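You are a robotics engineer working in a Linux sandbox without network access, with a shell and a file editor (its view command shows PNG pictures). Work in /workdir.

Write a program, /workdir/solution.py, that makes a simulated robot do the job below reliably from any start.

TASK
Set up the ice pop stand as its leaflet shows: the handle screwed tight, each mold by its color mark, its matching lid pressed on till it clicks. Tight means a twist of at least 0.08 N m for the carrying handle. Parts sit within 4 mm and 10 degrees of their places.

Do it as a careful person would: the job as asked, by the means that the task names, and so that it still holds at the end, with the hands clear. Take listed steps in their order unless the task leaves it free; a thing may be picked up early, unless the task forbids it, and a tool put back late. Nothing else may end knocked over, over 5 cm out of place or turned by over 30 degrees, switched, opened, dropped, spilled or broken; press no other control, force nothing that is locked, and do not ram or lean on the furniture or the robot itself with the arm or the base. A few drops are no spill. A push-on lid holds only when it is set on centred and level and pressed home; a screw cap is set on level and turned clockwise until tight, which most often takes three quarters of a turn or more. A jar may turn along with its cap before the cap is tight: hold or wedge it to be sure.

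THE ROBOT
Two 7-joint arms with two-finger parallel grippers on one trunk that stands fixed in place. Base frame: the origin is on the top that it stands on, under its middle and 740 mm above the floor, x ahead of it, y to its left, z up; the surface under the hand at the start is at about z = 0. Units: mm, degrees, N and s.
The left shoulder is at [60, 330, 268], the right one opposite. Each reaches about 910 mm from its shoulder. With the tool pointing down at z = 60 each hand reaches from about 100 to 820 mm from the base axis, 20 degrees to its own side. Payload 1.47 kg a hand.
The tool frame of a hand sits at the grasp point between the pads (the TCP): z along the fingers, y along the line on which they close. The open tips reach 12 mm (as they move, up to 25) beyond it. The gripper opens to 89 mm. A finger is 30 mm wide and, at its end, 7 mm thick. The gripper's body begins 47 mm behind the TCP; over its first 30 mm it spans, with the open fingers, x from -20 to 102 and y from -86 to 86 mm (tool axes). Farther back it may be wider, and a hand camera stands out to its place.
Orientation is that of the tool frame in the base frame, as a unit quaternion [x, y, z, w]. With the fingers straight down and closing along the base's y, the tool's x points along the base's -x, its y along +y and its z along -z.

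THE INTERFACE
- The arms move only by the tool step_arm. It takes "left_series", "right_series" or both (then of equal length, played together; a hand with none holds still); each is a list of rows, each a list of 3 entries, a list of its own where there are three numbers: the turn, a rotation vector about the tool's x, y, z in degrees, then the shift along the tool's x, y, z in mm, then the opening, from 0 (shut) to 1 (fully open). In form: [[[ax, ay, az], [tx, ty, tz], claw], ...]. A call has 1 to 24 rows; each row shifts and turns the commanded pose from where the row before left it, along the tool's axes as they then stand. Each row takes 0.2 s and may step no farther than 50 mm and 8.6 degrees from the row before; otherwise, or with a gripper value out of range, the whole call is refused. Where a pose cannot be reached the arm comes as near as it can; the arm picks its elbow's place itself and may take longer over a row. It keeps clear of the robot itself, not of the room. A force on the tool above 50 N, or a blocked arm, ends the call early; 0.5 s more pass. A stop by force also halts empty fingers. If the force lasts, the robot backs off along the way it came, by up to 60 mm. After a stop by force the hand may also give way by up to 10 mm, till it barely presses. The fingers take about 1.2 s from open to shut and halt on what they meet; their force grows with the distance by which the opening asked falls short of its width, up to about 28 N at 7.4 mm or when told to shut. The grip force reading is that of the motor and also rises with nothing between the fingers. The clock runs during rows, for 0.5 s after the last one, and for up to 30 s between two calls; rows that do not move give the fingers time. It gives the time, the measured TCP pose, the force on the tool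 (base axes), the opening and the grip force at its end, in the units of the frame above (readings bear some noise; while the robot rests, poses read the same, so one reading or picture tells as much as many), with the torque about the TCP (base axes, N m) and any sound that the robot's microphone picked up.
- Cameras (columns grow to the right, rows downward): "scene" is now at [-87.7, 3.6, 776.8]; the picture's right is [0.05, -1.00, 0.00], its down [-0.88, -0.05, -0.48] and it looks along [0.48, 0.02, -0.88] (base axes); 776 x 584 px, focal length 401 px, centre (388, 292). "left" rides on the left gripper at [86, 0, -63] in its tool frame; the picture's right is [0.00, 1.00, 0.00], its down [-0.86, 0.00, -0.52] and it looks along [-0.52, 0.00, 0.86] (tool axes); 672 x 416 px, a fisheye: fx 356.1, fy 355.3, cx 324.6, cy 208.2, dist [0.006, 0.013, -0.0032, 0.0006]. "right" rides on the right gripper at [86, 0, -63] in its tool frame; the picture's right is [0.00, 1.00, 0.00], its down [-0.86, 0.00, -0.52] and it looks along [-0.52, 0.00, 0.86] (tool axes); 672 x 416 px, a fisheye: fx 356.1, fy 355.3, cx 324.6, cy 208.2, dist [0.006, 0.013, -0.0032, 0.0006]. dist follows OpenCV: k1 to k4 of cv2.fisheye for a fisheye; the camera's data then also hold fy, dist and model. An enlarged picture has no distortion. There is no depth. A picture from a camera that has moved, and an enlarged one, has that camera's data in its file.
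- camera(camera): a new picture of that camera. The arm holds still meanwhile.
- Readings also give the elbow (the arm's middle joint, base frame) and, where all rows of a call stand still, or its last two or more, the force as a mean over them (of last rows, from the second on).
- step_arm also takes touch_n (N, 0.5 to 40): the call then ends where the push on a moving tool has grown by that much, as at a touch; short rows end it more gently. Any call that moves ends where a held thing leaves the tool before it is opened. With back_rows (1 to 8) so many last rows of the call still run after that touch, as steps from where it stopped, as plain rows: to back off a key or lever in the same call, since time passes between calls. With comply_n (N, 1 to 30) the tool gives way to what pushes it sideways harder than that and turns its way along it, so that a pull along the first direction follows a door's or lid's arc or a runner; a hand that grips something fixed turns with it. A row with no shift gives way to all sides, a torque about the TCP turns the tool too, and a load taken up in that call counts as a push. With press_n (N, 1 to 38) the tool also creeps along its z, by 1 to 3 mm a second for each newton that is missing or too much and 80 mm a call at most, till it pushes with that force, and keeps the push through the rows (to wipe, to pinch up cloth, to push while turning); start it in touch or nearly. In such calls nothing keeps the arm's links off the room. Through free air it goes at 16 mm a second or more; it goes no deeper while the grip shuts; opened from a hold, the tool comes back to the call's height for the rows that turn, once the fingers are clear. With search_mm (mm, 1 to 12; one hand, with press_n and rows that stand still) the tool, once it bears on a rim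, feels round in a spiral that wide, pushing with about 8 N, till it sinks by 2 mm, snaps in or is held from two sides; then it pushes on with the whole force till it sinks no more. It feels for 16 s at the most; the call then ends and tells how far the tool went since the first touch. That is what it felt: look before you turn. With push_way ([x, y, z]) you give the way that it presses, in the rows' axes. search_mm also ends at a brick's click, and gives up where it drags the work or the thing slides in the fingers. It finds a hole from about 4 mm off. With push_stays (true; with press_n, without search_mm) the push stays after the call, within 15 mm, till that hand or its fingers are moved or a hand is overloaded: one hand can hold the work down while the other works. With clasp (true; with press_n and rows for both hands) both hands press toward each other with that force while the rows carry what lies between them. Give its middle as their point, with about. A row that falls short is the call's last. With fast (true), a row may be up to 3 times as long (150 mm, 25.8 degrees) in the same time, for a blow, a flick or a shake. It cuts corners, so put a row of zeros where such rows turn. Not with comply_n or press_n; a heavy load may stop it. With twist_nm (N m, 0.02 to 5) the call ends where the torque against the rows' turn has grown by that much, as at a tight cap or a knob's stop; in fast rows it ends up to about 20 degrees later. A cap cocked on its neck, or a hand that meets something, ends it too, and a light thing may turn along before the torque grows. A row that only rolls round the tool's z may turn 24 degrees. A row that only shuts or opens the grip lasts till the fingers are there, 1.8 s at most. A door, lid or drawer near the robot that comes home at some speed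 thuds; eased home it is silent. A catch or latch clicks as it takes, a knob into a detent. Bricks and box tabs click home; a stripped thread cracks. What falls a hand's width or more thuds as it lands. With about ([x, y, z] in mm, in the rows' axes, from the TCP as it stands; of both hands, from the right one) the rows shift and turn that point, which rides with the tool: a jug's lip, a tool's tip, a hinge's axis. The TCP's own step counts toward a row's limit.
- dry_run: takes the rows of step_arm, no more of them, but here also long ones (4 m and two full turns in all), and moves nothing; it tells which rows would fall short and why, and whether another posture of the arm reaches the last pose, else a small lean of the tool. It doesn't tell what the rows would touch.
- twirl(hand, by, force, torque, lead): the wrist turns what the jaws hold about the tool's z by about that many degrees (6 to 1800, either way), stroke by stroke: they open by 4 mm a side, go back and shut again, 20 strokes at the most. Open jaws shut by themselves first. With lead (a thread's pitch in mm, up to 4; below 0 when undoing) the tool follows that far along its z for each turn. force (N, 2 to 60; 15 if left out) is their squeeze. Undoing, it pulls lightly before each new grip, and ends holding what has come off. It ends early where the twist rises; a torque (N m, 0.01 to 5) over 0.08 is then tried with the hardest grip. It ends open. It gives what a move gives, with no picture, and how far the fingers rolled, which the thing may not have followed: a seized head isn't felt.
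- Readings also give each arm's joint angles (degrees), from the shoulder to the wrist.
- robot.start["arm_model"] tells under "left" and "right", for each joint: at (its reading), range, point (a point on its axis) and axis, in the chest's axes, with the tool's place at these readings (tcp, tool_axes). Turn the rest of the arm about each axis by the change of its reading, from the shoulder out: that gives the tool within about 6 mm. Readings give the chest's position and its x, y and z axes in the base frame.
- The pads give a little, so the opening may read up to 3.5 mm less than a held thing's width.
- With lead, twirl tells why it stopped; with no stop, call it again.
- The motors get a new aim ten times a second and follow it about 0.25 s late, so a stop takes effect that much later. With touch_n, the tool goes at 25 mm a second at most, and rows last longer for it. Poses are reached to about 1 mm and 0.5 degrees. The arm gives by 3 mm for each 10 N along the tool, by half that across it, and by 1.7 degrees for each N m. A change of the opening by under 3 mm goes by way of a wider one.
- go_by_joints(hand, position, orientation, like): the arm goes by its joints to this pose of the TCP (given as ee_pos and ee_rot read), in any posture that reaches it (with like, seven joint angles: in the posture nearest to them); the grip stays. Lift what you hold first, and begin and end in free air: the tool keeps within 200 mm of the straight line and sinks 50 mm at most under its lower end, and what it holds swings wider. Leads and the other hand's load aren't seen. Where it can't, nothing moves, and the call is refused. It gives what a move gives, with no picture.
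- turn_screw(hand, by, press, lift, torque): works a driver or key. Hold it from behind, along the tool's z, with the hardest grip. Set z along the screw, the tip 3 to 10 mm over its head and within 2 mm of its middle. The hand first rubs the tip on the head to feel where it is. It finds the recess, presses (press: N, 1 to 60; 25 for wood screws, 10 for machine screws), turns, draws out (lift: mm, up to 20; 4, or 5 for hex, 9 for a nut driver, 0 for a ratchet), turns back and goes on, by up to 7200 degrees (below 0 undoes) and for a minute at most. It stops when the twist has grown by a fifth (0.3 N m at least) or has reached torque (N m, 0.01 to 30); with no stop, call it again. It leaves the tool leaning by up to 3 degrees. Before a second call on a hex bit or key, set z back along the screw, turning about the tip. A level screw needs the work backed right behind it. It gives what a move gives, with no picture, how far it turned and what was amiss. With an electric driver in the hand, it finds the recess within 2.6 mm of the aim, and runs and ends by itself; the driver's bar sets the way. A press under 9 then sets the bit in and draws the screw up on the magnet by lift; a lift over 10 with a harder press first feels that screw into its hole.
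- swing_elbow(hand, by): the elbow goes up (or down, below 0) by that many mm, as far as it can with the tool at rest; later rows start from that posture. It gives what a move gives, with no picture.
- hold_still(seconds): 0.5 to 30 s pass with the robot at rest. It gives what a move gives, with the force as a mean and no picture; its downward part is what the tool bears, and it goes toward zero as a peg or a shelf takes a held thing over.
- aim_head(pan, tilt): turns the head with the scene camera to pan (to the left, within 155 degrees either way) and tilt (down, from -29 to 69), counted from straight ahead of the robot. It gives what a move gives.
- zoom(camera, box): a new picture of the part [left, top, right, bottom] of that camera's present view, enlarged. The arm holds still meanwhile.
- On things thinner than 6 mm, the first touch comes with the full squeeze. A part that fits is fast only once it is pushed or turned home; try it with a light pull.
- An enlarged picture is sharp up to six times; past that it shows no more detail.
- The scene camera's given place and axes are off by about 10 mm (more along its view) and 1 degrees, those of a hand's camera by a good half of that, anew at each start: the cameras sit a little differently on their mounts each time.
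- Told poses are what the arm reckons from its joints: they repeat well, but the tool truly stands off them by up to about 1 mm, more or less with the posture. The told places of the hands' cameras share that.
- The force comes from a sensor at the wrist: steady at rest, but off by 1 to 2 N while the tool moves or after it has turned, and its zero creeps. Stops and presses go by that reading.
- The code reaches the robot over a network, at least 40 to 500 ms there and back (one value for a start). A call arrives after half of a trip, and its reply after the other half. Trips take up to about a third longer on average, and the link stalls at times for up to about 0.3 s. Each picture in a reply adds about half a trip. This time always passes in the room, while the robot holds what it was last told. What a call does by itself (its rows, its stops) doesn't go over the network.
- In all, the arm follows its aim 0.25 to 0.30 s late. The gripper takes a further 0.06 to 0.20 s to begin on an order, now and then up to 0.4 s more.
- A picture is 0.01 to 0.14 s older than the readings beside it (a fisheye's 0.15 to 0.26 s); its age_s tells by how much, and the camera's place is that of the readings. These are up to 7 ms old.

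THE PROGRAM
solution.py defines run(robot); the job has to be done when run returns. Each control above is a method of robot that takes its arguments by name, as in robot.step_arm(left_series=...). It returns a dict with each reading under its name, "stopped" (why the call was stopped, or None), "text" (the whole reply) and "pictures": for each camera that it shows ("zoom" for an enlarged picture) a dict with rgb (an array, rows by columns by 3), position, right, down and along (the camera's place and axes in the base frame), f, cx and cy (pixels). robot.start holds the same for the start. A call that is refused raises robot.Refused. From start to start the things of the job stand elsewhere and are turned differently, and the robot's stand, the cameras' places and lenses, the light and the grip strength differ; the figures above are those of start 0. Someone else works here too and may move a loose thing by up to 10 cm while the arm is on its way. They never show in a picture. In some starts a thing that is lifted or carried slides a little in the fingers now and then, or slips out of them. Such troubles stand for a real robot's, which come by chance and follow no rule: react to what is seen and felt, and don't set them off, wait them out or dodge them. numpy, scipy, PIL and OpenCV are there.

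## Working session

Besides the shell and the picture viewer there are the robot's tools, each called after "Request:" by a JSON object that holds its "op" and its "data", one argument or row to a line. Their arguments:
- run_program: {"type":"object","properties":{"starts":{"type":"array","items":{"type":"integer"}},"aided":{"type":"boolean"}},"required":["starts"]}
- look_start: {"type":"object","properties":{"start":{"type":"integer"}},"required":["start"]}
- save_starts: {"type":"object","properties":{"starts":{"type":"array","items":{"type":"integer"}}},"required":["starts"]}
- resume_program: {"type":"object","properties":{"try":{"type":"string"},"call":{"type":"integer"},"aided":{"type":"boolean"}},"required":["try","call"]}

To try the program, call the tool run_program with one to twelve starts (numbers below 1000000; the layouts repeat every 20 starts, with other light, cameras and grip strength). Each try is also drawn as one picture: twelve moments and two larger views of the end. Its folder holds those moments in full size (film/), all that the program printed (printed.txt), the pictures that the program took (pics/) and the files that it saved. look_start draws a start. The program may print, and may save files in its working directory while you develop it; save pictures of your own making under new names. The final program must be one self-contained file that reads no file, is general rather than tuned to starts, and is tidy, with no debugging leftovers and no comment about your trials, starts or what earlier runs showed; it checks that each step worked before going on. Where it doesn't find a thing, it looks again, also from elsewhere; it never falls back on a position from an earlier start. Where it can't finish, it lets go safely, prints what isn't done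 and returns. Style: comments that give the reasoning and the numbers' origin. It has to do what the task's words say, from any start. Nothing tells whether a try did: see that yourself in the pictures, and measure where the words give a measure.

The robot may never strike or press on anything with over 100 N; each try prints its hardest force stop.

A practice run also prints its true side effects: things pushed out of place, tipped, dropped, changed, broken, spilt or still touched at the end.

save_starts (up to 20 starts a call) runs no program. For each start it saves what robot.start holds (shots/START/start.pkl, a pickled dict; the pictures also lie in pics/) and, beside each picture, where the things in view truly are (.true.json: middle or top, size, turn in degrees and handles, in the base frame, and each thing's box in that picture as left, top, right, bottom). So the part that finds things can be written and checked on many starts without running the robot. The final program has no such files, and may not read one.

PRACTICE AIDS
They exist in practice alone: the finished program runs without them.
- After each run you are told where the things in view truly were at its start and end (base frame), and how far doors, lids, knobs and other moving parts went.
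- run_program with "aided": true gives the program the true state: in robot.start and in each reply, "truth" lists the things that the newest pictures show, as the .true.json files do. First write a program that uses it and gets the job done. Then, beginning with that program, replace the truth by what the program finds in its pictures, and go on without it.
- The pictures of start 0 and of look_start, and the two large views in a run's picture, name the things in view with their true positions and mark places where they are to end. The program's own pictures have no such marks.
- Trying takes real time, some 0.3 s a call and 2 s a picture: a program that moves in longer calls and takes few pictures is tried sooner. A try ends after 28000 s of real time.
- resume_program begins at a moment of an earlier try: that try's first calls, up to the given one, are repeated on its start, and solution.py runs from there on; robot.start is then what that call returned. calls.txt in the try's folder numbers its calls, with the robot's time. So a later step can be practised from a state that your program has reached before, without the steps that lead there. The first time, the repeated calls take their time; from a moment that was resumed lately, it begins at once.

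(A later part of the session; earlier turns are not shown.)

```bash
cd /workdir && cat src/60_survey.py
```

```text
# ---------------------------------------------------------------------------
# Finding things
# ---------------------------------------------------------------------------

WORK_AREA = (90.0, 600.0), (-440.0, 440.0)
WIDE_AREA = (-60.0, 720.0), (-620.0, 620.0)     # as far as a hand can pick something up
CERTAIN = 0.8   # support that ends a search
SURE = 0.6      # support of a fit that is believed: wrong ones mostly get under 0.4
FAIR = 0.52     # just over what a mold gets that has slid along its own length
LIKELY = 0.4    # enough where there is other evidence, or where a closer look will follow
FLAT = (3, 3, 0.3, 0.1, 0.1, 3)     # spread of a thing that can only slide on what it stands on
ANYHOW = (5, 5, 5, 8, 8, 8)
# How parts come to rest, as turns about their z and then their y; the usual way first.
RESTING = {"mold": ((0, -88.6), (90, -87.3), (0, 0), (0, 180)),
           "lid": ((0, 77), (0, 103), (90, 70), (90, 109)),
           "handle": ((0, 0), (0, 86))}


def resting(part, spot, way, yaw):
    """A part that rests in one of its ways with its middle over a spot of the ground."""
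    pose = turn(z=yaw) @ turn(y=way[1]) @ turn(z=way[0]) @ shift(z=-MIDDLES[part.kind])
    return shift(*spot) @ shift(z=-carry(pose, np.concatenate(part.shape))[:, 2].min()) @ pose


def turned(part, pose, *change):
    """A part's pose turned about its middle by a rotation vector in the base's axes."""
    return nudge(pose, np.array([0, 0, 0, *change]), part.middle(pose))


def corners_of(part, margin, pose=None):
    """Points round a part, to enlarge a picture to."""
    cube = grid(1, 1, 1, 1)
    points = np.concatenate([carry(solid, cube) for solid in (part.pose if pose is None else pose) @ part.solid])
    return (points[:, None] + margin * cube).reshape(-1, 3)


class Survey(Rig):
    """Knows where the parts are."""

    def __init__(self, robot):
        super().__init__(robot)
        self.stand, self.handle = Part("stand", "any"), Part("handle", None)
        self.molds = {colour: Part("mold", colour) for colour in LEAFLET_ORDER}
        self.lids = {colour: Part("lid", colour) for colour in LEAFLET_ORDER}
        self.parts = [self.stand, self.handle, *self.molds.values(), *self.lids.values()]
        self.seats = {}     # each colour's row and column in the stand
        self.rack = None
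        self.first_looks = {}   # each area as the head saw it before anything was touched

    def base_of(self, part):
        """What a part is fitted to."""
        return self.molds[part.colour] if part.kind == "lid" else self.stand

    def seat(self, part):
        """The part's pose when it is fitted, but for half turns."""
        if part.kind == "mold":
            row, column = self.seats[part.colour]
            return self.stand.pose @ shift(row * SLOT_ROW, column * SEAT_PITCH, MOLD_LENGTH - SLOT_DEPTH)
        return self.base_of(part).pose

    def finder(self, part, views, least_seen=0.0):
        return Finder(views, part.shape, part.colour, self.things([part]), least_seen)

    def overview(self, area=WORK_AREA):
        """An area as the head sees it, with the arms out of the way."""
        for arm in sorted(self.arms, key=lambda arm: -arm.sign * arm.pose[1, 3]):
            self.retire(arm)
        return self.look(None, np.array(list(itertools.product(*area, (0, 100)))))

    def close_views(self, points, count, part):
        """Views of some points round a part from the empty hands: from directions that are at
        least 35 degrees apart and in which little is in the way."""
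        middle, options, views = (points.min(0) + points.max(0)) / 2, [], []
        probes, things = middle + grid(15, 30, 30) + (0, 0, 12), self.things([part]) + self.leaflet + TRUNK
        for arm, slant, yaw in itertools.product(self.arms, (30, 10, 45), (0, 45, 90, 135, 180, 240, 300)):
            goal = viewpoint(middle, yaw * arm.sign, slant, 290)
            hidden = blocked(carry(goal, CAMERA_IN_TOOL), probes, things).mean()
            options.append((hidden + 0.15 * (arm.sign * middle[1] < 0) + abs(slant - 30) / 400, arm, goal))
        for _, arm, goal in sorted(options, key=lambda option: option[0]):
            sight = carry(goal, CAMERA_IN_TOOL) - middle
            if (len(views) < count and not arm.load
                    and all(angle_between(sight, view.origin - middle) > 35 for view in views)
                    and self.hand_room([goal], FULLY_OPEN) > 25 and self.reach(arm, [goal])):
                self.retire(self.other(arm))
                with contextlib.suppress(Trouble):
                    self.travel(arm, goal)
                    if arm.opening < FULLY_OPEN:    # shut fingers are in the middle of the picture
                        self.grip(arm, FULLY_OPEN)
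                    views.append(self.look(arm, points))
        return views

    def side_view(self, helper, part):
        """A held part as the other hand sees it from its end of the stand: one view, or none."""
        for swing, slant in itertools.product((0, 20, -20, 40, -40, 55, -55), (60, 45)):
            goal = viewpoint(part.middle(), heading(self.stand.pose) - 90 * helper.sign + swing, slant, 340)
            track = self.hand_room([goal], helper.width) > 25 and self.reach(helper, [goal])
            if track and self.arm_room(helper, [goal], track) > 20:
                with contextlib.suppress(Trouble):
                    self.travel(helper, goal)
                    view = self.look(helper, corners_of(part, 35))
                    self.retire(helper)
                    return [view]
        return []

    # -- The first look

    def survey(self):
        for part in self.parts:
            part.pose = None
        for arm in self.arms:
            self.grip(arm, FULLY_OPEN)
        scene = self.overview()
        self.stand.pose = self.find_stand(scene)
        self.find_rack([scene])
        views = [view for arm in self.arms for view in self.calibrate_hand(arm)]
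        scene = self.overview()
        self.calibrate_head(scene)
        self.first_looks = {area: self.overview(area) for area in (WORK_AREA, WIDE_AREA)}
        self.read_marks(views)
        self.find_rack(views + [scene])
        for mold in self.molds.values():
            self.find_mold(mold, views + [scene])
        self.find_handle(views + [scene])

    def find_stand(self, view):
        marks = Finder([view], SHAPES["stand"], "any")
        seeds = [shift(*spot) @ turn(z=yaw) for spot in grid(60, 120, 180) + (270, 0, STAND_TOP)
                 for yaw in range(-90, 90, 9)]
        found = marks.search(seeds, grid(6, 30, 30), 6)[:4]
        seeds = [pose @ turn(z=yaw) for _, pose in found for yaw in (-6, -3, 0, 3, 6)]
        support, pose = marks.best(seeds, grid(2, 6, 6), 2, (5, 5, 20, 0.1, 0.1, 3))
        if support < SURE:
            raise Trouble("the stand was not found")
        # The scale tells the head's error, not the stand's height: back along the line of sight.
        sight = pose[:3, 3] - view.origin
        return shift(*(view.origin + sight * (STAND_TOP - view.origin[2]) / sight[2])) @ turn(z=heading(pose))

    def sighting(self, view):
        """The stand as one view shows it whose camera may be off: (support, pose)."""
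        seeds = [self.stand.pose @ shift(z=up) @ turn(z=yaw) for yaw in (-2, 0, 2) for up in range(-24, 25, 8)]
        return self.finder(self.stand, [view]).best(seeds, grid(3, 42, 42), 3, (10, 10, 15, 1.5, 1.5, 2), tries=3)

    def calibrate_hand(self, arm):
        """Look at the marks from near and far and from three sides to learn the mount's error.

        The handle isn't found yet, so only over the stand does the hand go below its height.
        """
        views, sightings = [], []
        for yaw, slant, away in ((180, 30, 290), (90, 35, 260), (0, 31, 165), (0, 5, 270)):
            goal = viewpoint(self.stand.pose[:3, 3], yaw * arm.sign, slant, away)
            if self.hand_room([goal], arm.width) > 20 and self.reach(arm, [goal]):
                self.travel(arm, goal)
                view = self.look(arm)
                support, pose = self.sighting(view)
                if support > 0.7:
                    views.append(view)
                    sightings.append(pose)
        self.retire(arm)
        if len(views) < 3:
            raise Trouble(f"the {arm.side} camera did not find the stand")
        # The second hand is tied to the first one's result, so that the two agree.
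        spread = (30, 30, 0.3, 3) if arm is self.arms[0] else (0.7, 0.7, 0.3, 0.3)
        error, pose, slack = calibrate(views, sightings, self.stand.pose, spread)
        if slack > 1.2:
            raise Trouble("the stand moved while it was looked at")
        self.cameras[arm.side].error, self.stand.pose = error, pose
        return views

    def calibrate_head(self, view):
        support, pose = self.sighting(view)
        if support < SURE:
            raise Trouble("the head did not find the stand")
        self.cameras["scene"].error = calibrate([view], [pose], self.stand.pose, (0.3, 0.3, 0.3, 0.2))[0]

    def read_marks(self, views):
        """Give each colour the seat whose mark shows it best."""
        score = np.zeros((6, 6))
        for view in views:
            shares = view.shares()
            for seat, (row, column) in enumerate(SEATS):
                points = carry(self.stand.pose, grid(2, 2, 12) + (row * MARK_ROW, column * SEAT_PITCH, 0))
                uv = view.project(points)[None]
                seen = view.shows(uv) & ~blocked(view.origin, points, self.things([self.stand]) + view.hands)
                score[:, seat] += [np.mean(sample(shares[colour], uv) * seen) for colour in LEAFLET_ORDER]
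        seats = linear_sum_assignment(-score)[1]
        if score[range(6), seats].min() < 1.0:
            raise Trouble("the stand's marks could not be read")
        self.seats = {colour: SEATS[seat] for colour, seat in zip(LEAFLET_ORDER, seats)}

    def place_rack(self, pose):
        self.rack, self.fixtures, self.leaflet = pose, [pose @ plate for plate in RACK_PLATES], [pose @ LEAFLET]

    def find_rack(self, views):
        """Find the rack by the six lids' plates, and then each lid in it."""
        plates = Finder(views[-1:], [SHAPES["lid"][0] + (x, y, 0) for x, y in RACK_PLACES], "any")
        seeds = [shift(*spot) @ turn(z=yaw) for spot in grid(60, 120, 120) + (400, 0, RACK_TOP) for yaw in (-8, 0, 8)]
        support, pose = plates.best(seeds, grid(4, 32, 32), 4, (5, 5, 0.1, 0.1, 0.1, 4))
        if support < LIKELY:
            raise Trouble("the rack was not found")
        self.place_rack(pose)
        places = [self.rack @ shift(x, y) for x, y in RACK_PLACES]
        for lid in self.lids.values():
            lid.pose = None
        for lid in self.lids.values():
            support, pose = self.finder(lid, views).best(places, grid(2, 6, 6), 2, (4, 4, 0.5, 0.5, 0.5, 4), tries=1)
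            lid.pose = pose if support > LIKELY else None

    def ground(self, area, step):
        """A map of points on what a part could lie on: the stand, the rack, or else a board."""
        x, y = np.meshgrid(np.arange(*area[0], step), np.arange(*area[1], step), indexing="ij")
        points = np.stack([x, y, np.full_like(x, BOARD_TOP)], -1)
        for solid, top in ((self.stand.pose @ self.stand.solid[0], STAND_TOP), (self.rack @ RACK, RACK_TOP)):
            points[(np.abs(carry(inverse(solid), points)[..., :2]) < 1).all(-1), 2] = top
        return points

    def spots(self, part, view, area):
        """Places on the ground where a view shows a part's colour, or has changed.

        The handle has no colour: with no view from before it may be anywhere.
        """
        if not part.colour and view.fresh is None:
            return self.ground(area, 56.0).reshape(-1, 3)
        points = self.ground(area, 4.0) + (0, 0, 15)
        uv = view.project(points)
        amount = view.shows(uv)
        if part.colour:     # all but the colour of its twin, which is known
            for solid in self.things([part, self.stand])[len(self.fixtures):] + view.hands:
                amount &= ~blocked(view.origin, points.reshape(-1, 3), [grown(solid, 4)]).reshape(amount.shape)
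            amount = amount * sample(view.likeness(part.colour, 1.0), uv)
        if view.fresh is not None:
            amount = amount * np.maximum(sample(view.fresh, uv), 0.35 if part.colour else 0)
        return patches(amount, points, 6 if part.colour else 12) - (0, 0, 15)

    def candidates(self, part, views, spots, ways, within=28):
        """Poses at which views may show a part at rest near some spots: the best at each place,
        the best first."""
        step, twist = (4.0, 12) if part.colour else (3.0, 8)
        # Upright, the handle looks the same from all sides and the others after a half turn.
        upright_yaws = range(0, 180, twist) if part.colour else (0,)
        shapes = [resting(part, (0, 0, 0), way, yaw) for way in ways
                  for yaw in (range(0, 360, twist) if way[1] % 180 else upright_yaws)]
        spots = spots[views[-1].shows(views[-1].project(spots))]
        seeds, found = [shift(*spot) @ shape for spot in spots for shape in shapes], []
        for _, pose in self.finder(part, views).search(seeds, grid(step, within, within), step):
            if len(found) < 6 and all(np.linalg.norm(part.middle(pose) - part.middle(known)) > 25 for known in found):
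                found.append(pose)
        return found

    def find_at_rest(self, part, views, seeds):
        part.pose = None
        if seeds:
            support, pose = self.finder(part, views).best(seeds, grid(2, 8, 8), 2, (5, 5, 1, 0.1, 0.1, 6), tries=4)
            part.pose = pose if support > LIKELY else None

    def find_mold(self, mold, views):
        """Look for a mold on its flat side; the last view is the head's. From afar its taper
        hardly shows, so it is tried both ways round."""
        found = self.candidates(mold, views[-1:], self.spots(mold, views[-1], WORK_AREA), RESTING["mold"][:1])
        self.find_at_rest(mold, views, [turned(mold, pose, 0, 0, yaw) for pose in found[:2] for yaw in (0, 180)])

    def find_handle(self, views):
        """Look for the upright handle everywhere. It takes all views to tell it from stray edges."""
        spots = self.ground(WORK_AREA, 28.0).reshape(-1, 3)
        self.find_at_rest(self.handle, views, self.candidates(self.handle, views, spots, RESTING["handle"][:1], 14))

    # -- Looking again

    def sight(self, part, views, spread, needed=SURE):
        """Bring a part's pose up to date; tells whether it is still about where it was."""
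        frame, finder = shift(*part.middle()), self.finder(part, views)
        support, pose = finder.fit(part.pose, spread, frame)
        if support < 0.75:
            seeds = [turned(part, part.pose, 0, 0, yaw) for yaw in (-8, -4, 0, 4, 8)]
            other_support, other = finder.best(seeds, grid(2, 12, 12), 2, spread, frame)
            if other_support > support + 0.05:
                support, pose = other_support, other
        if support < needed:
            return False
        if part is self.stand:
            for other in self.parts:
                if other.fitted:
                    other.pose = pose @ inverse(part.pose) @ other.pose
        part.pose = pose
        return True

    def in_place(self, part, views):
        """Whether views, or else closer ones from elsewhere, show a part within 4 mm and 6 degrees
        of its seat. If not, its pose is what they do show."""
        seat = self.seat(part)
        for again in (False, True):
            part.pose = seat
            if again:
                views = self.close_views(corners_of(part, 30), 2, part)
            if not self.sight(part, views, (1.5, 1.5, 1.5, 2, 2, 2), LIKELY):
                part.pose = None
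            elif distance(part.pose, seat) < 4 and angle_between(part.pose[:3, 2], seat[:3, 2]) < 6:
                part.pose = seat
                return True
        return False

    def pin_to_stand(self, view):
        """Shift a view's camera so that it shows the slots where the stand is held to be. What it
        then measures near the stand is free of the errors of arm and mount."""
        support, pose = Finder([view], SLOTS, None, self.things([self.stand])).fit(
            self.stand.pose, (2, 2, 0.1, 0.1, 0.1, 0.5), reach=2.5)
        if support < SURE:
            raise Trouble("the stand is not where it was")
        view.origin = view.origin - (pose - self.stand.pose)[:3, 3]

    def sight_load(self, arm, views):
        """Measure how a held part sits: between the pads it slides and swivels, but stays centred."""
        part, pads = arm.load, arm.pose @ shift(z=PAD_MIDDLE)
        finder, spread = self.finder(part, views), (2, 0.7, 2, 3, 4, 3)
        support, pose = finder.fit(part.pose, spread, pads)
        if support < 0.75:
            seeds = [pads @ turn(y=swivel) @ inverse(pads) @ part.pose for swivel in range(-45, 46, 5)]
            other_support, other = finder.best(seeds, grid(2, x=20, z=24) @ pads[:3, :3].T, 2, spread, pads, tries=3)
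            if other_support > support + 0.05:
                support, pose = other_support, other
        if support < LIKELY:
            raise Trouble(f"the {part.name} is not seen in the {arm.side} hand")
        part.pose, arm.hold = pose, inverse(arm.pose) @ pose

    def follow(self, group, frame, view):
        """How a group of parts that stand on one thing has slid, as a motion; None if it is not seen."""
        shape = [carry(inverse(frame) @ part.pose, points) for part in group if part.colour for points in part.shape]
        colours = {part.colour for part in group if part.colour}
        finder = Finder([view], shape, colours.pop() if len(colours) == 1 else "any")
        support, pose = finder.fit(frame, FLAT)
        if support < SURE:
            seeds = [shift(*spot) @ frame @ turn(z=yaw) for spot in grid(52, 104, 104) for yaw in range(-48, 49, 6)]
            found = finder.search(seeds, grid(4, 28, 28), 4)[:4]
            seeds = [pose @ turn(z=yaw) for _, pose in found for yaw in (-3, 0, 3)]
            support, pose = finder.best(seeds, grid(2, 4, 4), 2, FLAT, tries=4)
        return pose @ inverse(frame) if support > FAIR else None

    def look_round(self):
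        """See anew where everything is. A loose part that is not where it was counts as lost."""
        scene = self.overview()
        group = [self.stand] + [part for part in self.parts if part.fitted]
        motion = self.follow(group, self.stand.pose, scene)
        if motion is None:
            raise Trouble("the stand was not found")
        for part in group:
            part.pose = motion @ part.pose
        loose = [part for part in self.parts if part not in group + [arm.load for arm in self.arms]
                 and part.pose is not None]
        racked = [part for part in loose if part.kind == "lid" and gap(part.pose @ part.solid, self.rack @ RACK) < -20]
        motion = self.follow(racked, self.rack, scene) if racked else None
        if motion is not None:
            self.place_rack(motion @ self.rack)
            for lid in racked:
                lid.pose = motion @ lid.pose
        for part in loose:
            known = part.pose
            if not self.sight(part, [scene], FLAT, FAIR):
                part.pose = None
                if part.kind == "mold":
                    self.find_mold(part, [scene])
            elif distance(part.pose, known) < 6:    # the head is no surer than that
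                part.pose = known

    def could_be(self, part, pose):
        """Whether a pose is above the table and leaves room for the other parts: a mold can pass for
        its lid, and the other way round. A lid's plug and stick don't count, as they go into a mold."""
        others = [solid for other in self.parts[1:] if other is not part and other.pose is not None
                  for solid in other.pose @ other.solid[:2]]
        return lowest(pose @ part.solid) > -8 and gap(pose @ part.solid[:2], others) > -8

    def locate(self, part, guess, eye):
        """Go and look at a part that may have been seen from an eye: (support, pose)."""
        middle, half = part.middle(guess), shift(z=MIDDLES[part.kind])
        views = self.close_views(middle + grid(85, 85, 85, 85), 3, part)
        if len(views) < 2:
            return 0.0, guess
        finder = self.finder(part, views, least_seen=0.5)

        def refined(seeds, within):
            """The best fit near some seeds, and the same end for end, which has much the same outline."""
            fit = finder.best(seeds, grid(3, within, within, within), 3, ANYHOW, tries=5)
            flipped = [fit[1] @ half @ turn(y=180) @ shift(z=along) @ inverse(half) for along in range(-30, 31, 15)]
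            return [fit, finder.best(flipped, grid(3, 9, 9, 9), 3, ANYHOW)]

        def best_of(fits):
            return max([(0.0, guess)] + [fit for fit in fits if self.could_be(part, fit[1])], key=lambda fit: fit[0])

        # If it lies on something, it is nearer to the eye than was thought, or one end of it is.
        sight = (eye - middle) / np.linalg.norm(eye - middle)
        seeds = [shift(*(nearer * sight)) @ turned(part, guess, *(tilt * np.cross(guess[:3, 2], sight)))
                 for nearer in range(-18, 64, 9) for tilt in range(-32, 33, 8)]
        best = best_of([finder.fit(guess, ANYHOW)] + refined(seeds, 9))
        if best[0] > CERTAIN:
            return best
        attitudes = [shift(*middle) @ turn(z=yaw) @ turn(y=tilt) @ turn(z=roll) @ inverse(half)
                     for tilt in range(0, 181, 18) for yaw in np.arange(0, 360, 18 / max(np.sin(np.radians(tilt)), 0.05))
                     for roll in range(0, 180 if part.colour else 1, 45)]
        found = (pose for _, pose in finder.search(attitudes, grid(7, 35, 35, 35), 7) if self.could_be(part, pose))
        seeds = [turned(part, pose, *change) for pose in itertools.islice(found, 6) for change in grid(9, 9, 9, 9)]
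        return best_of([best] + refined(seeds + [guess], 6))

    def lookouts(self, part):
        """Views to seek a lost part in, each with its area: from the head, which knows what has
        changed, then from the hands, which see what it can't."""
        for area in (WORK_AREA, WIDE_AREA):
            yield self.overview(area).compare(self.first_looks[area]), area
        for y in (0, 260, -260):
            for view in self.close_views(grid(170, 170, 170) + (330, y, 0), 2, part):
                yield view, WIDE_AREA

    def guesses(self, part, view, area):
        """Poses of a lost part that are worth a closer look, the likeliest first."""
        def fitting(poses, needed):
            fits = [self.finder(part, [view], least_seen=0.5).fit(pose, ANYHOW) for pose in poses if pose is not None]
            return [pose for support, pose in fits if support > needed and self.could_be(part, pose)]

        # It may have dropped into its seat, or back to where it came from.
        yield from fitting([self.seat(part), part.home], SURE)
        spots = self.spots(part, view, area)
        found = fitting(self.candidates(part, [view], spots, RESTING[part.kind]), 0.25)
        yield from found[:1]
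        # Wedged or half hidden, it fits no way of resting, but it still shows as a patch.
        if len(spots) and part.colour:
            yield resting(part, spots[0], RESTING[part.kind][0], 0)
        yield from found[1:2 if part.colour else 3]

    def hunt(self, part):
        """Find a lost part, however it lies."""
        tried, best = [], (0.0, None)
        for view, area in self.lookouts(part):
            for guess in self.guesses(part, view, area):
                if all(np.linalg.norm(part.middle(guess) - spot) > 25 for spot in tried):
                    tried.append(part.middle(guess))
                    best = max(best, self.locate(part, guess, view.origin), key=lambda fit: fit[0])
                    if best[0] > (SURE if part.colour else CERTAIN):
                        break
            if best[0] > SURE:
                break
        if best[0] < FAIR:
            raise Trouble(f"the {part.name} was not found")
        part.pose = best[1]
```

```bash
cd /workdir && cat src/40_arm.py src/50_rig.py
```

```text
# ---------------------------------------------------------------------------
# The robot: its arms' joints and bodies, its moves and its cameras
# ---------------------------------------------------------------------------

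FULLY_OPEN = 88.7
PAD_MIDDLE = 8.0        # along the tool's z
CAMERA_IN_TOOL = np.array([86.0, 0.0, -63.0])
CAMERA_PITCH = 31.2     # between the tool's z and the camera's view


class Trouble(Exception):
    """A step did not work out."""


def fingertip(opening):
    """How far the tips reach beyond the TCP: 26 mm at most, as the fingers swing on 55 mm links."""
    return 26 - 55 + np.sqrt(55 ** 2 - (opening / 2 - 9.5) ** 2)


def hand_boxes(opening):
    """The hand in the tool's frame, as measured in pictures from the other hand; pads first."""
    half, tip = opening / 2, fingertip(opening)
    finger = [box((-16, 16), (half, half + 7), (tip - 40, tip)),
              box((-8, 8), (half, half + 13), (tip - 50, tip - 9)),
              shift(0, half + 15, tip - 43) @ turn(x=-40) @ box((-7, 7), (0, 44), (-20, 0)),
              box((-7, 7), (0, min(half + 50, 86)), (-85, -47))]
    body = [box((-20, 28), (-51, 51), (-80, -47)), box((-28, 32), (-51, 51), (-112, -80)),
            box((-37, 37), (-51, 51), (-150, -112)),
            box((-56, -34), (-17, 17), (-118, -81)),    # plug housing
            box((70, 108), (-16, 16), (-99, -60)),      # camera
            box((30, 95), (-16, 16), (-127, -92)),      # its bracket
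            box((-42, 42), (-42, 42), (-290, -150))]    # last link of the arm
    return np.array([turn(z=side) @ part for part in finger for side in (0, 180)] + body)


def viewpoint(point, yaw, slant, away):
    """The tool pose whose camera looks at a point from so far away, slanting from the vertical."""
    pose = pointing_down(yaw, slant - CAMERA_PITCH)
    sight = turn(y=-CAMERA_PITCH)[:3, 2]
    return shift(*point) @ pose @ shift(*-(CAMERA_IN_TOOL + away * sight))


class Camera:
    """A camera with what has been learned of it: its white and its mount's error."""

    def __init__(self, robot, name, picture, mount):
        self.robot, self.name = robot, name
        self.white, self.error = white_of(picture["rgb"]), np.zeros(6)
        self.first, self.first_mount = View(picture, mount[:3, :3], self.white, self.error), mount

    def take(self, mount, hands, points=None):
        """A view; given points, it is enlarged to the part of the picture that holds them."""
        if points is None:
            picture = self.robot.camera(camera=self.name)["pictures"][self.name]
        else:
            self.first.correct(self.error)
            uv = self.first.project(carry(self.first_mount @ inverse(mount), points))
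            size = np.array(self.first.image.shape[1::-1])
            low = np.clip(uv.min(0) - 8, 0, size - 80)
            high = np.clip(uv.max(0) + 8, low + 70, size - 1)
            reply = self.robot.zoom(camera=self.name, box=[int(v) for v in (*low, *high)])
            picture = reply["pictures"]["zoom"]
        return View(picture, mount[:3, :3], self.white, self.error, hands)


class Arm:
    """One arm: its readings, what it holds, and a model of its joints."""

    def __init__(self, start, side):
        self.side, self.sign = side, 1 if side == "left" else -1
        self.load = None            # the part that it holds,
        self.hold = None            # that part's pose in the tool's frame,
        self.held_width = None      # and the opening that it is held with
        self.read(start)
        self.opening = self.width   # as last asked for
        model = start["arm_model"][side]
        chest = shift(*start["chest position"])
        chest[:3, :3] = np.transpose(start["chest axes"])
        self.zero, self.range = np.array(model["at"]), np.array(model["range"])
        self.range[3, 1] -= 3       # before the elbow's own stop, the forearm meets the upper arm
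        self.points = carry(chest, model["point"])
        self.axes = model["axis"] @ chest[:3, :3].T
        self.axes /= np.linalg.norm(self.axes, axis=1)[:, None]
        self.tool = chest @ shift(*model["tcp"]) @ turn(*rotation_vector(np.transpose(model["tool_axes"])))
        self.twists = np.zeros((7, 4, 4))
        self.twists[:, :3, :3] = np.cross(np.eye(3), self.axes[:, None])
        self.twists[:, :3, 3] = np.cross(self.points, self.axes)
        # At rest the hand is out at its side, clear of the other arm and of the head's view.
        self.rest = shift(400, 420 * self.sign, 320) @ pointing_down(135 * self.sign)
        self.rest_joints = self.solve(self.rest, np.array([-15.0, -25, 0, 125, 0, 80, -60]))

    def read(self, reply):
        self.pose = shift(*reply[f"{self.side}_ee_pos"])
        self.pose[:3, :3] = Rotation.from_quat(reply[f"{self.side}_ee_rot"]).as_matrix()
        self.joints = np.array(reply[f"{self.side}_joint angles"])
        self.width = reply[f"{self.side}_grip_width"]
        self.force = np.array(reply[f"{self.side}_wrist_force"])
        if self.load:
            self.load.pose = self.pose @ self.hold

    def forward(self, joints):
        """The tool's pose, and a point on each joint's axis and that axis."""
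        angles = np.radians(joints - self.zero)[:, None, None]
        turns = np.eye(4) + np.sin(angles) * self.twists + (1 - np.cos(angles)) * self.twists @ self.twists
        chain = np.array(list(itertools.accumulate(turns, np.matmul)))
        points = np.einsum("jik,jk->ji", chain[:, :3, :3], self.points) + chain[:, :3, 3]
        return chain[-1] @ self.tool, points, np.einsum("jik,jk->ji", chain[:, :3, :3], self.axes)

    def solve(self, goal, joints):
        """Joint angles for a pose by least steps from the given ones, as the robot takes them."""
        for _ in range(40):
            tool, points, axes = self.forward(joints)
            turning = cv2.Rodrigues(goal[:3, :3] @ tool[:3, :3].T)[0].ravel()
            miss = np.append((goal[:3, 3] - tool[:3, 3]) / 300, turning)    # 300 mm weigh as a radian
            if np.abs(miss).max() < 2e-3:
                return joints
            slopes = np.vstack([np.cross(axes, tool[:3, 3] - points).T / 300, axes.T])
            step = slopes.T @ np.linalg.solve(slopes @ slopes.T + 1e-3 * np.eye(6), miss)
            joints = joints + np.degrees(step) * min(1, 0.3 / np.abs(step).max())
        return None

    def follow(self, poses, joints, spare):
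        """The joint angles along a path; None if one jumps or runs to within spare of its limit."""
        track = []
        for pose in poses:
            after = self.solve(pose, joints)
            if after is None or np.abs(after - joints).max() > 25:
                return None
            room = [np.minimum(q - self.range[:, 0], self.range[:, 1] - q) for q in (joints, after)]
            if ((room[1] < spare) & (room[1] < room[0] - 0.3)).any():
                return None
            track.append(after)
            joints = after
        return track

    def can_go(self, corners):
        """Whether the arm, as it stands, can go on from corner to corner."""
        return bool(self.follow(stepped(self.pose, corners, 8), self.joints, spare=2.0))

    def at_ease(self, joints):
        """Whether a posture leaves good ways on: the wrist bent its usual way, since it can flip over
        where it is straight, and the elbow not swung in toward the head's pole."""
        return joints[5] > 18 and self.sign * self.forward(joints)[1][3, 1] > 210

    def links(self, joints):
        """Boxes round the upper arm, the forearm and the wrist."""
        tool, points, _ = self.forward(joints)
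        shoulder, elbow, wrist = points[[1, 3, 5]]
        return [beam(shoulder, elbow, 65), beam(elbow, wrist, 60), beam(wrist, carry(tool, (0, 0, -247)), 50)]

    def bones(self, joints):
        """Points along the arm's middle line, link by link from its column to the back of its hand."""
        tool, points, _ = self.forward(joints)
        knots = np.array([points[1] * (1, 1, 0), *points[[1, 3, 5]], *carry(tool, ((0, 0, -247), (0, 0, -180)))])
        return np.linspace(knots[:-1], knots[1:], 8, axis=1)

    def hand(self):
        """Boxes round the hand as it stands."""
        return list(self.pose @ hand_boxes(self.width))


SPARE_JOINTS = np.array([12, 12, 12, 8, 12, 12, 16])    # degrees that plans leave for corrections
ARMS_APART = 178.0      # the robot holds an arm back at 155 to 190 mm from the other's middle line,
COLUMN_APART = 150.0    # and its wrist at about this far from its own column's


class Rig:
    """Both arms and the three cameras, with moves that keep clear of all that is known."""

    def __init__(self, robot):
        self.robot = robot
        self.arms = [Arm(robot.start, side) for side in ("left", "right")]
        self.cameras = {arm.side: Camera(robot, arm.side, robot.start["pictures"][arm.side], arm.pose)
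                        for arm in self.arms}
        self.parts = []
        self.fixtures, self.leaflet = [], []    # boxes; the leaflet's is wide of the mark, so it hides nothing
        self.clicks = 0     # how many the microphone has picked up
        self.call("aim_head", pan=0.0, tilt=62.0)   # the middle of the work is then mid-picture
        self.cameras["scene"] = Camera(robot, "scene", robot.camera(camera="scene")["pictures"]["scene"], np.eye(4))

    def other(self, arm):
        return self.arms[arm is self.arms[0]]

    def call(self, control, **arguments):
        try:
            reply = getattr(self.robot, control)(**arguments)
        except self.robot.Refused as refusal:
            raise Trouble(f"{control} was refused: {refusal}") from None
        for arm in self.arms:
            arm.read(reply)
        self.clicks += bool(re.search("heard:.*(snap|click)", reply["text"]))
        return reply

    def look(self, arm=None, points=None):
        """A view from a hand's camera or, without an arm, from the head."""
        hands = [part for each in self.arms for part in each.hand()]
        if arm is None:
            links = [part for each in self.arms for part in each.links(each.joints)]
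            return self.cameras["scene"].take(np.eye(4), hands + links, points)
        return self.cameras[arm.side].take(arm.pose, arm.hand()[:6] + self.other(arm).hand(), points)

    # -- Keeping clear

    def things(self, but=()):
        """Boxes round the known things."""
        return self.fixtures + [solid for part in self.parts if part.pose is not None and part not in but
                                for solid in part.pose @ part.solid]

    def hand_room(self, poses, opening, but=(), load=None, floor=None):
        """The least gap between a hand at these poses, with its load's boxes, and the things.

        Given a floor, the fingers may reach down to it; else they too stay above the clutter.
        """
        hand = np.array(poses)[:, None] @ hand_boxes(opening)
        things = self.things(but) + self.leaflet + TRUNK
        room = min(gap(hand, things), gap(hand if floor is None else hand[:, 4:], CLUTTER))
        if floor is not None and lowest(hand) < floor:
            return -1.0
        if load is not None:
            room = min(room, gap(np.array(poses)[:, None] @ load, things))
        return room

    def arm_room(self, arm, poses, track, other_pose=None, other_joints=None):
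        """The least gap between an arm along a path and the other arm, or its links and the things."""
        other = self.other(arm)
        if other_pose is None:
            other_pose, other_joints = other.pose, other.joints
        links = np.array([arm.links(joints) for joints in track])
        hand = np.array(poses)[:, None] @ hand_boxes(arm.width)
        other_hand = list(other_pose @ hand_boxes(other.width))
        # The joint model is good to 6 mm, and the robot's elbow strays some more from its guess.
        return min(gap(links, other_hand + self.things([arm.load]) + self.leaflet) - 15,
                   gap(hand, other.links(other_joints)) - 15, gap(hand, other_hand),
                   self.elbow_room(arm, track, other_joints))

    def elbow_room(self, arm, track, other_joints):
        """How far an arm stays from where the robot would hold it back, from itself or the other one."""
        bones, others = np.array([arm.bones(joints) for joints in track]), self.other(arm).bones(other_joints)
        return min(cdist(bones.reshape(-1, 3), others.reshape(-1, 3)).min() - ARMS_APART,
                   cdist(bones[:, 3:].reshape(-1, 3), bones[0, 0]).min() - COLUMN_APART)

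    def reach(self, arm, poses):
        """The joint angles along these poses when the arm comes to them from its rest, with the
        other one at its own; or None."""
        for extra_roll in (0, 360, -360):
            track = arm.follow(self.leg(arm.rest, poses[0], extra_roll), arm.rest_joints, spare=SPARE_JOINTS)
            track = track and arm.follow(poses, track[-1], spare=SPARE_JOINTS)
            if track and self.elbow_room(arm, track, self.other(arm).rest_joints) > 3:
                return track
        return None

    @staticmethod
    def leg(start, goal, extra_roll):
        """A straight way in rows of at most 40 mm and 8 degrees."""
        fine = glide(start, goal, (0.05,), extra_roll)[0]
        count = max(1, int(np.ceil(20 * max(distance(start, fine) / 40, misturn(start, fine) / 8))))
        return list(glide(start, goal, np.arange(1, count + 1) / count, extra_roll))

    def route(self, arm, goal, onward=()):
        """Poses that take a hand to a goal in free air: straight, or else up, across and down.
        The arm arrives in a posture from which it can go onward."""
        load = arm.hold @ arm.load.solid if arm.load else None

        def room(poses):
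            return self.hand_room(poses, max(arm.width, arm.opening), [arm.load], load)

        # No more room is asked for on the way than there is at its ends.
        wanted = min(18.0, room([arm.pose]) - 1, room([goal]) - 1)
        apart = min(3.0, self.arm_room(arm, [arm.pose], [arm.joints]) - 2)
        aside = np.array([340.0, 240 * arm.sign, 340])
        best = -np.inf, None
        for height, turn_aside in ((0, None), (220, None), (280, None), (350, None), (300, 0), (300, 1)):
            first, last = raised(arm.pose, height), raised(goal, height)
            for extra_roll in (0, 360, -360):
                if turn_aside is None:
                    across = self.leg(first, last, extra_roll)
                else:   # All turning is done before or after a stop out at the arm's own side.
                    via = (first, last)[turn_aside].copy()
                    via[:3, 3] = aside
                    across = (self.leg(first, via, extra_roll * turn_aside)
                              + self.leg(via, last, extra_roll * (1 - turn_aside)))
                poses = (stepped(arm.pose, [first], 30) if distance(arm.pose, first) else []) + across
                poses += stepped(last, [goal], 30) if distance(last, goal) else []
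                track = arm.follow(poses, arm.joints, spare=5.0)
                if track and arm.follow([goal, *stepped(goal, onward, 20)], track[-1], spare=5.0):
                    spare = min(room(stepped(arm.pose, poses, 15, 5)) - wanted,
                                self.arm_room(arm, poses, track) - apart)
                    if spare >= 0:
                        return poses
                    best = max(best, (spare, poses), key=lambda item: item[0])
                    break
        if best[0] < min(0.0, 5 - wanted):
            raise Trouble(f"the {arm.side} arm has no clear way")
        return best[1]

    # -- Moving

    def play(self, arm, poses, **options):
        """Play poses as rows, and a still one so that a picture finds the arm at rest.

        Gives the last reply; only a touch that was asked for may end the rows early.
        """
        poses = list(poses) + ([] if options else [poses[-1]])
        for begin in range(0, len(poses), 24):
            rows, before = [], arm.pose
            for pose in poses[begin:begin + 24]:
                step = inverse(before) @ pose
                turning = rotation_vector(step)
                turning *= min(1.0, 8.55 / (np.linalg.norm(turning) + 1e-9))
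                rows.append([turning.tolist(), step[:3, 3].tolist(), min(1.0, arm.opening / FULLY_OPEN)])
                before = before @ shift(*step[:3, 3]) @ turn(*turning)
            reply = self.call("step_arm", **{f"{arm.side}_series": rows}, **options)
            self.check_load(arm)
            if options and reply["stopped"]:
                break
            if not options and (distance(arm.pose, before) > 6 or misturn(arm.pose, before) > 4):
                raise Trouble(f"the {arm.side} arm fell short: {reply['stopped']}")
        return reply

    def check_load(self, arm):
        """Fingers that have shut further get time to shut fully, which shows that they are empty."""
        if arm.load and arm.width < max(1.5, arm.held_width - 2):
            self.call("hold_still", seconds=1.0)
            arm.held_width = arm.width
            if arm.width < 1.5:
                part, arm.load = arm.load, None
                part.pose = None
                self.grip(arm, 12.0)    # till it opens, the robot goes on reporting the loss
                raise Trouble(f"the {part.name} slipped out of the {arm.side} hand")

    def move(self, arm, *corners):
        """Straight from corner to corner."""
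        self.play(arm, stepped(arm.pose, corners, 20))

    def feel(self, arm, *corners, force=6.0, stride=5.0):
        """The same, slowly, till a touch; gives how far from the last corner that ended."""
        self.play(arm, stepped(arm.pose, corners, stride), touch_n=force)
        return distance(arm.pose, corners[-1])

    def ease(self, arm, *corners):
        """Slowly through a tight place where nothing should touch."""
        if self.feel(arm, *corners) > 4:
            raise Trouble(f"something is in the way of the {arm.side} hand")

    def travel(self, arm, goal, *onward):
        """Through free air; by way of the rest if the joints have wandered too far for that."""
        try:
            poses = self.route(arm, goal, onward)
        except Trouble:
            self.retire(arm, always=True)
            poses = self.route(arm, goal, onward)
        self.play(arm, poses)

    def grip(self, arm, opening):
        arm.opening = opening
        self.call("step_arm", **{f"{arm.side}_series": [[[0, 0, 0], [0, 0, 0], min(1.0, opening / FULLY_OPEN)]]})

    def retire(self, arm, always=False):
        """Take an arm to its rest, and its elbow back up if it has wandered."""
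        if distance(arm.pose, arm.rest) > 10:
            try:
                poses = self.route(arm, arm.rest)
            except Trouble:     # too wound up for a straight way: up over everything, then by the joints
                clear = [shift(0, side * arm.sign) @ raised(arm.pose, z) for z in (330, 270) for side in (0, 100)]
                clear = [pose for pose in clear if arm.can_go([pose])]
                if not clear:
                    raise
                poses = stepped(arm.pose, clear[:1], 20)
            self.play(arm, poses)
        if np.abs(arm.joints - arm.rest_joints).max() > (3 if always else 12):
            self.call("go_by_joints", hand=arm.side, position=arm.rest[:3, 3].tolist(), like=arm.rest_joints.tolist(),
                      orientation=Rotation.from_matrix(arm.rest[:3, :3]).as_quat().tolist())
```

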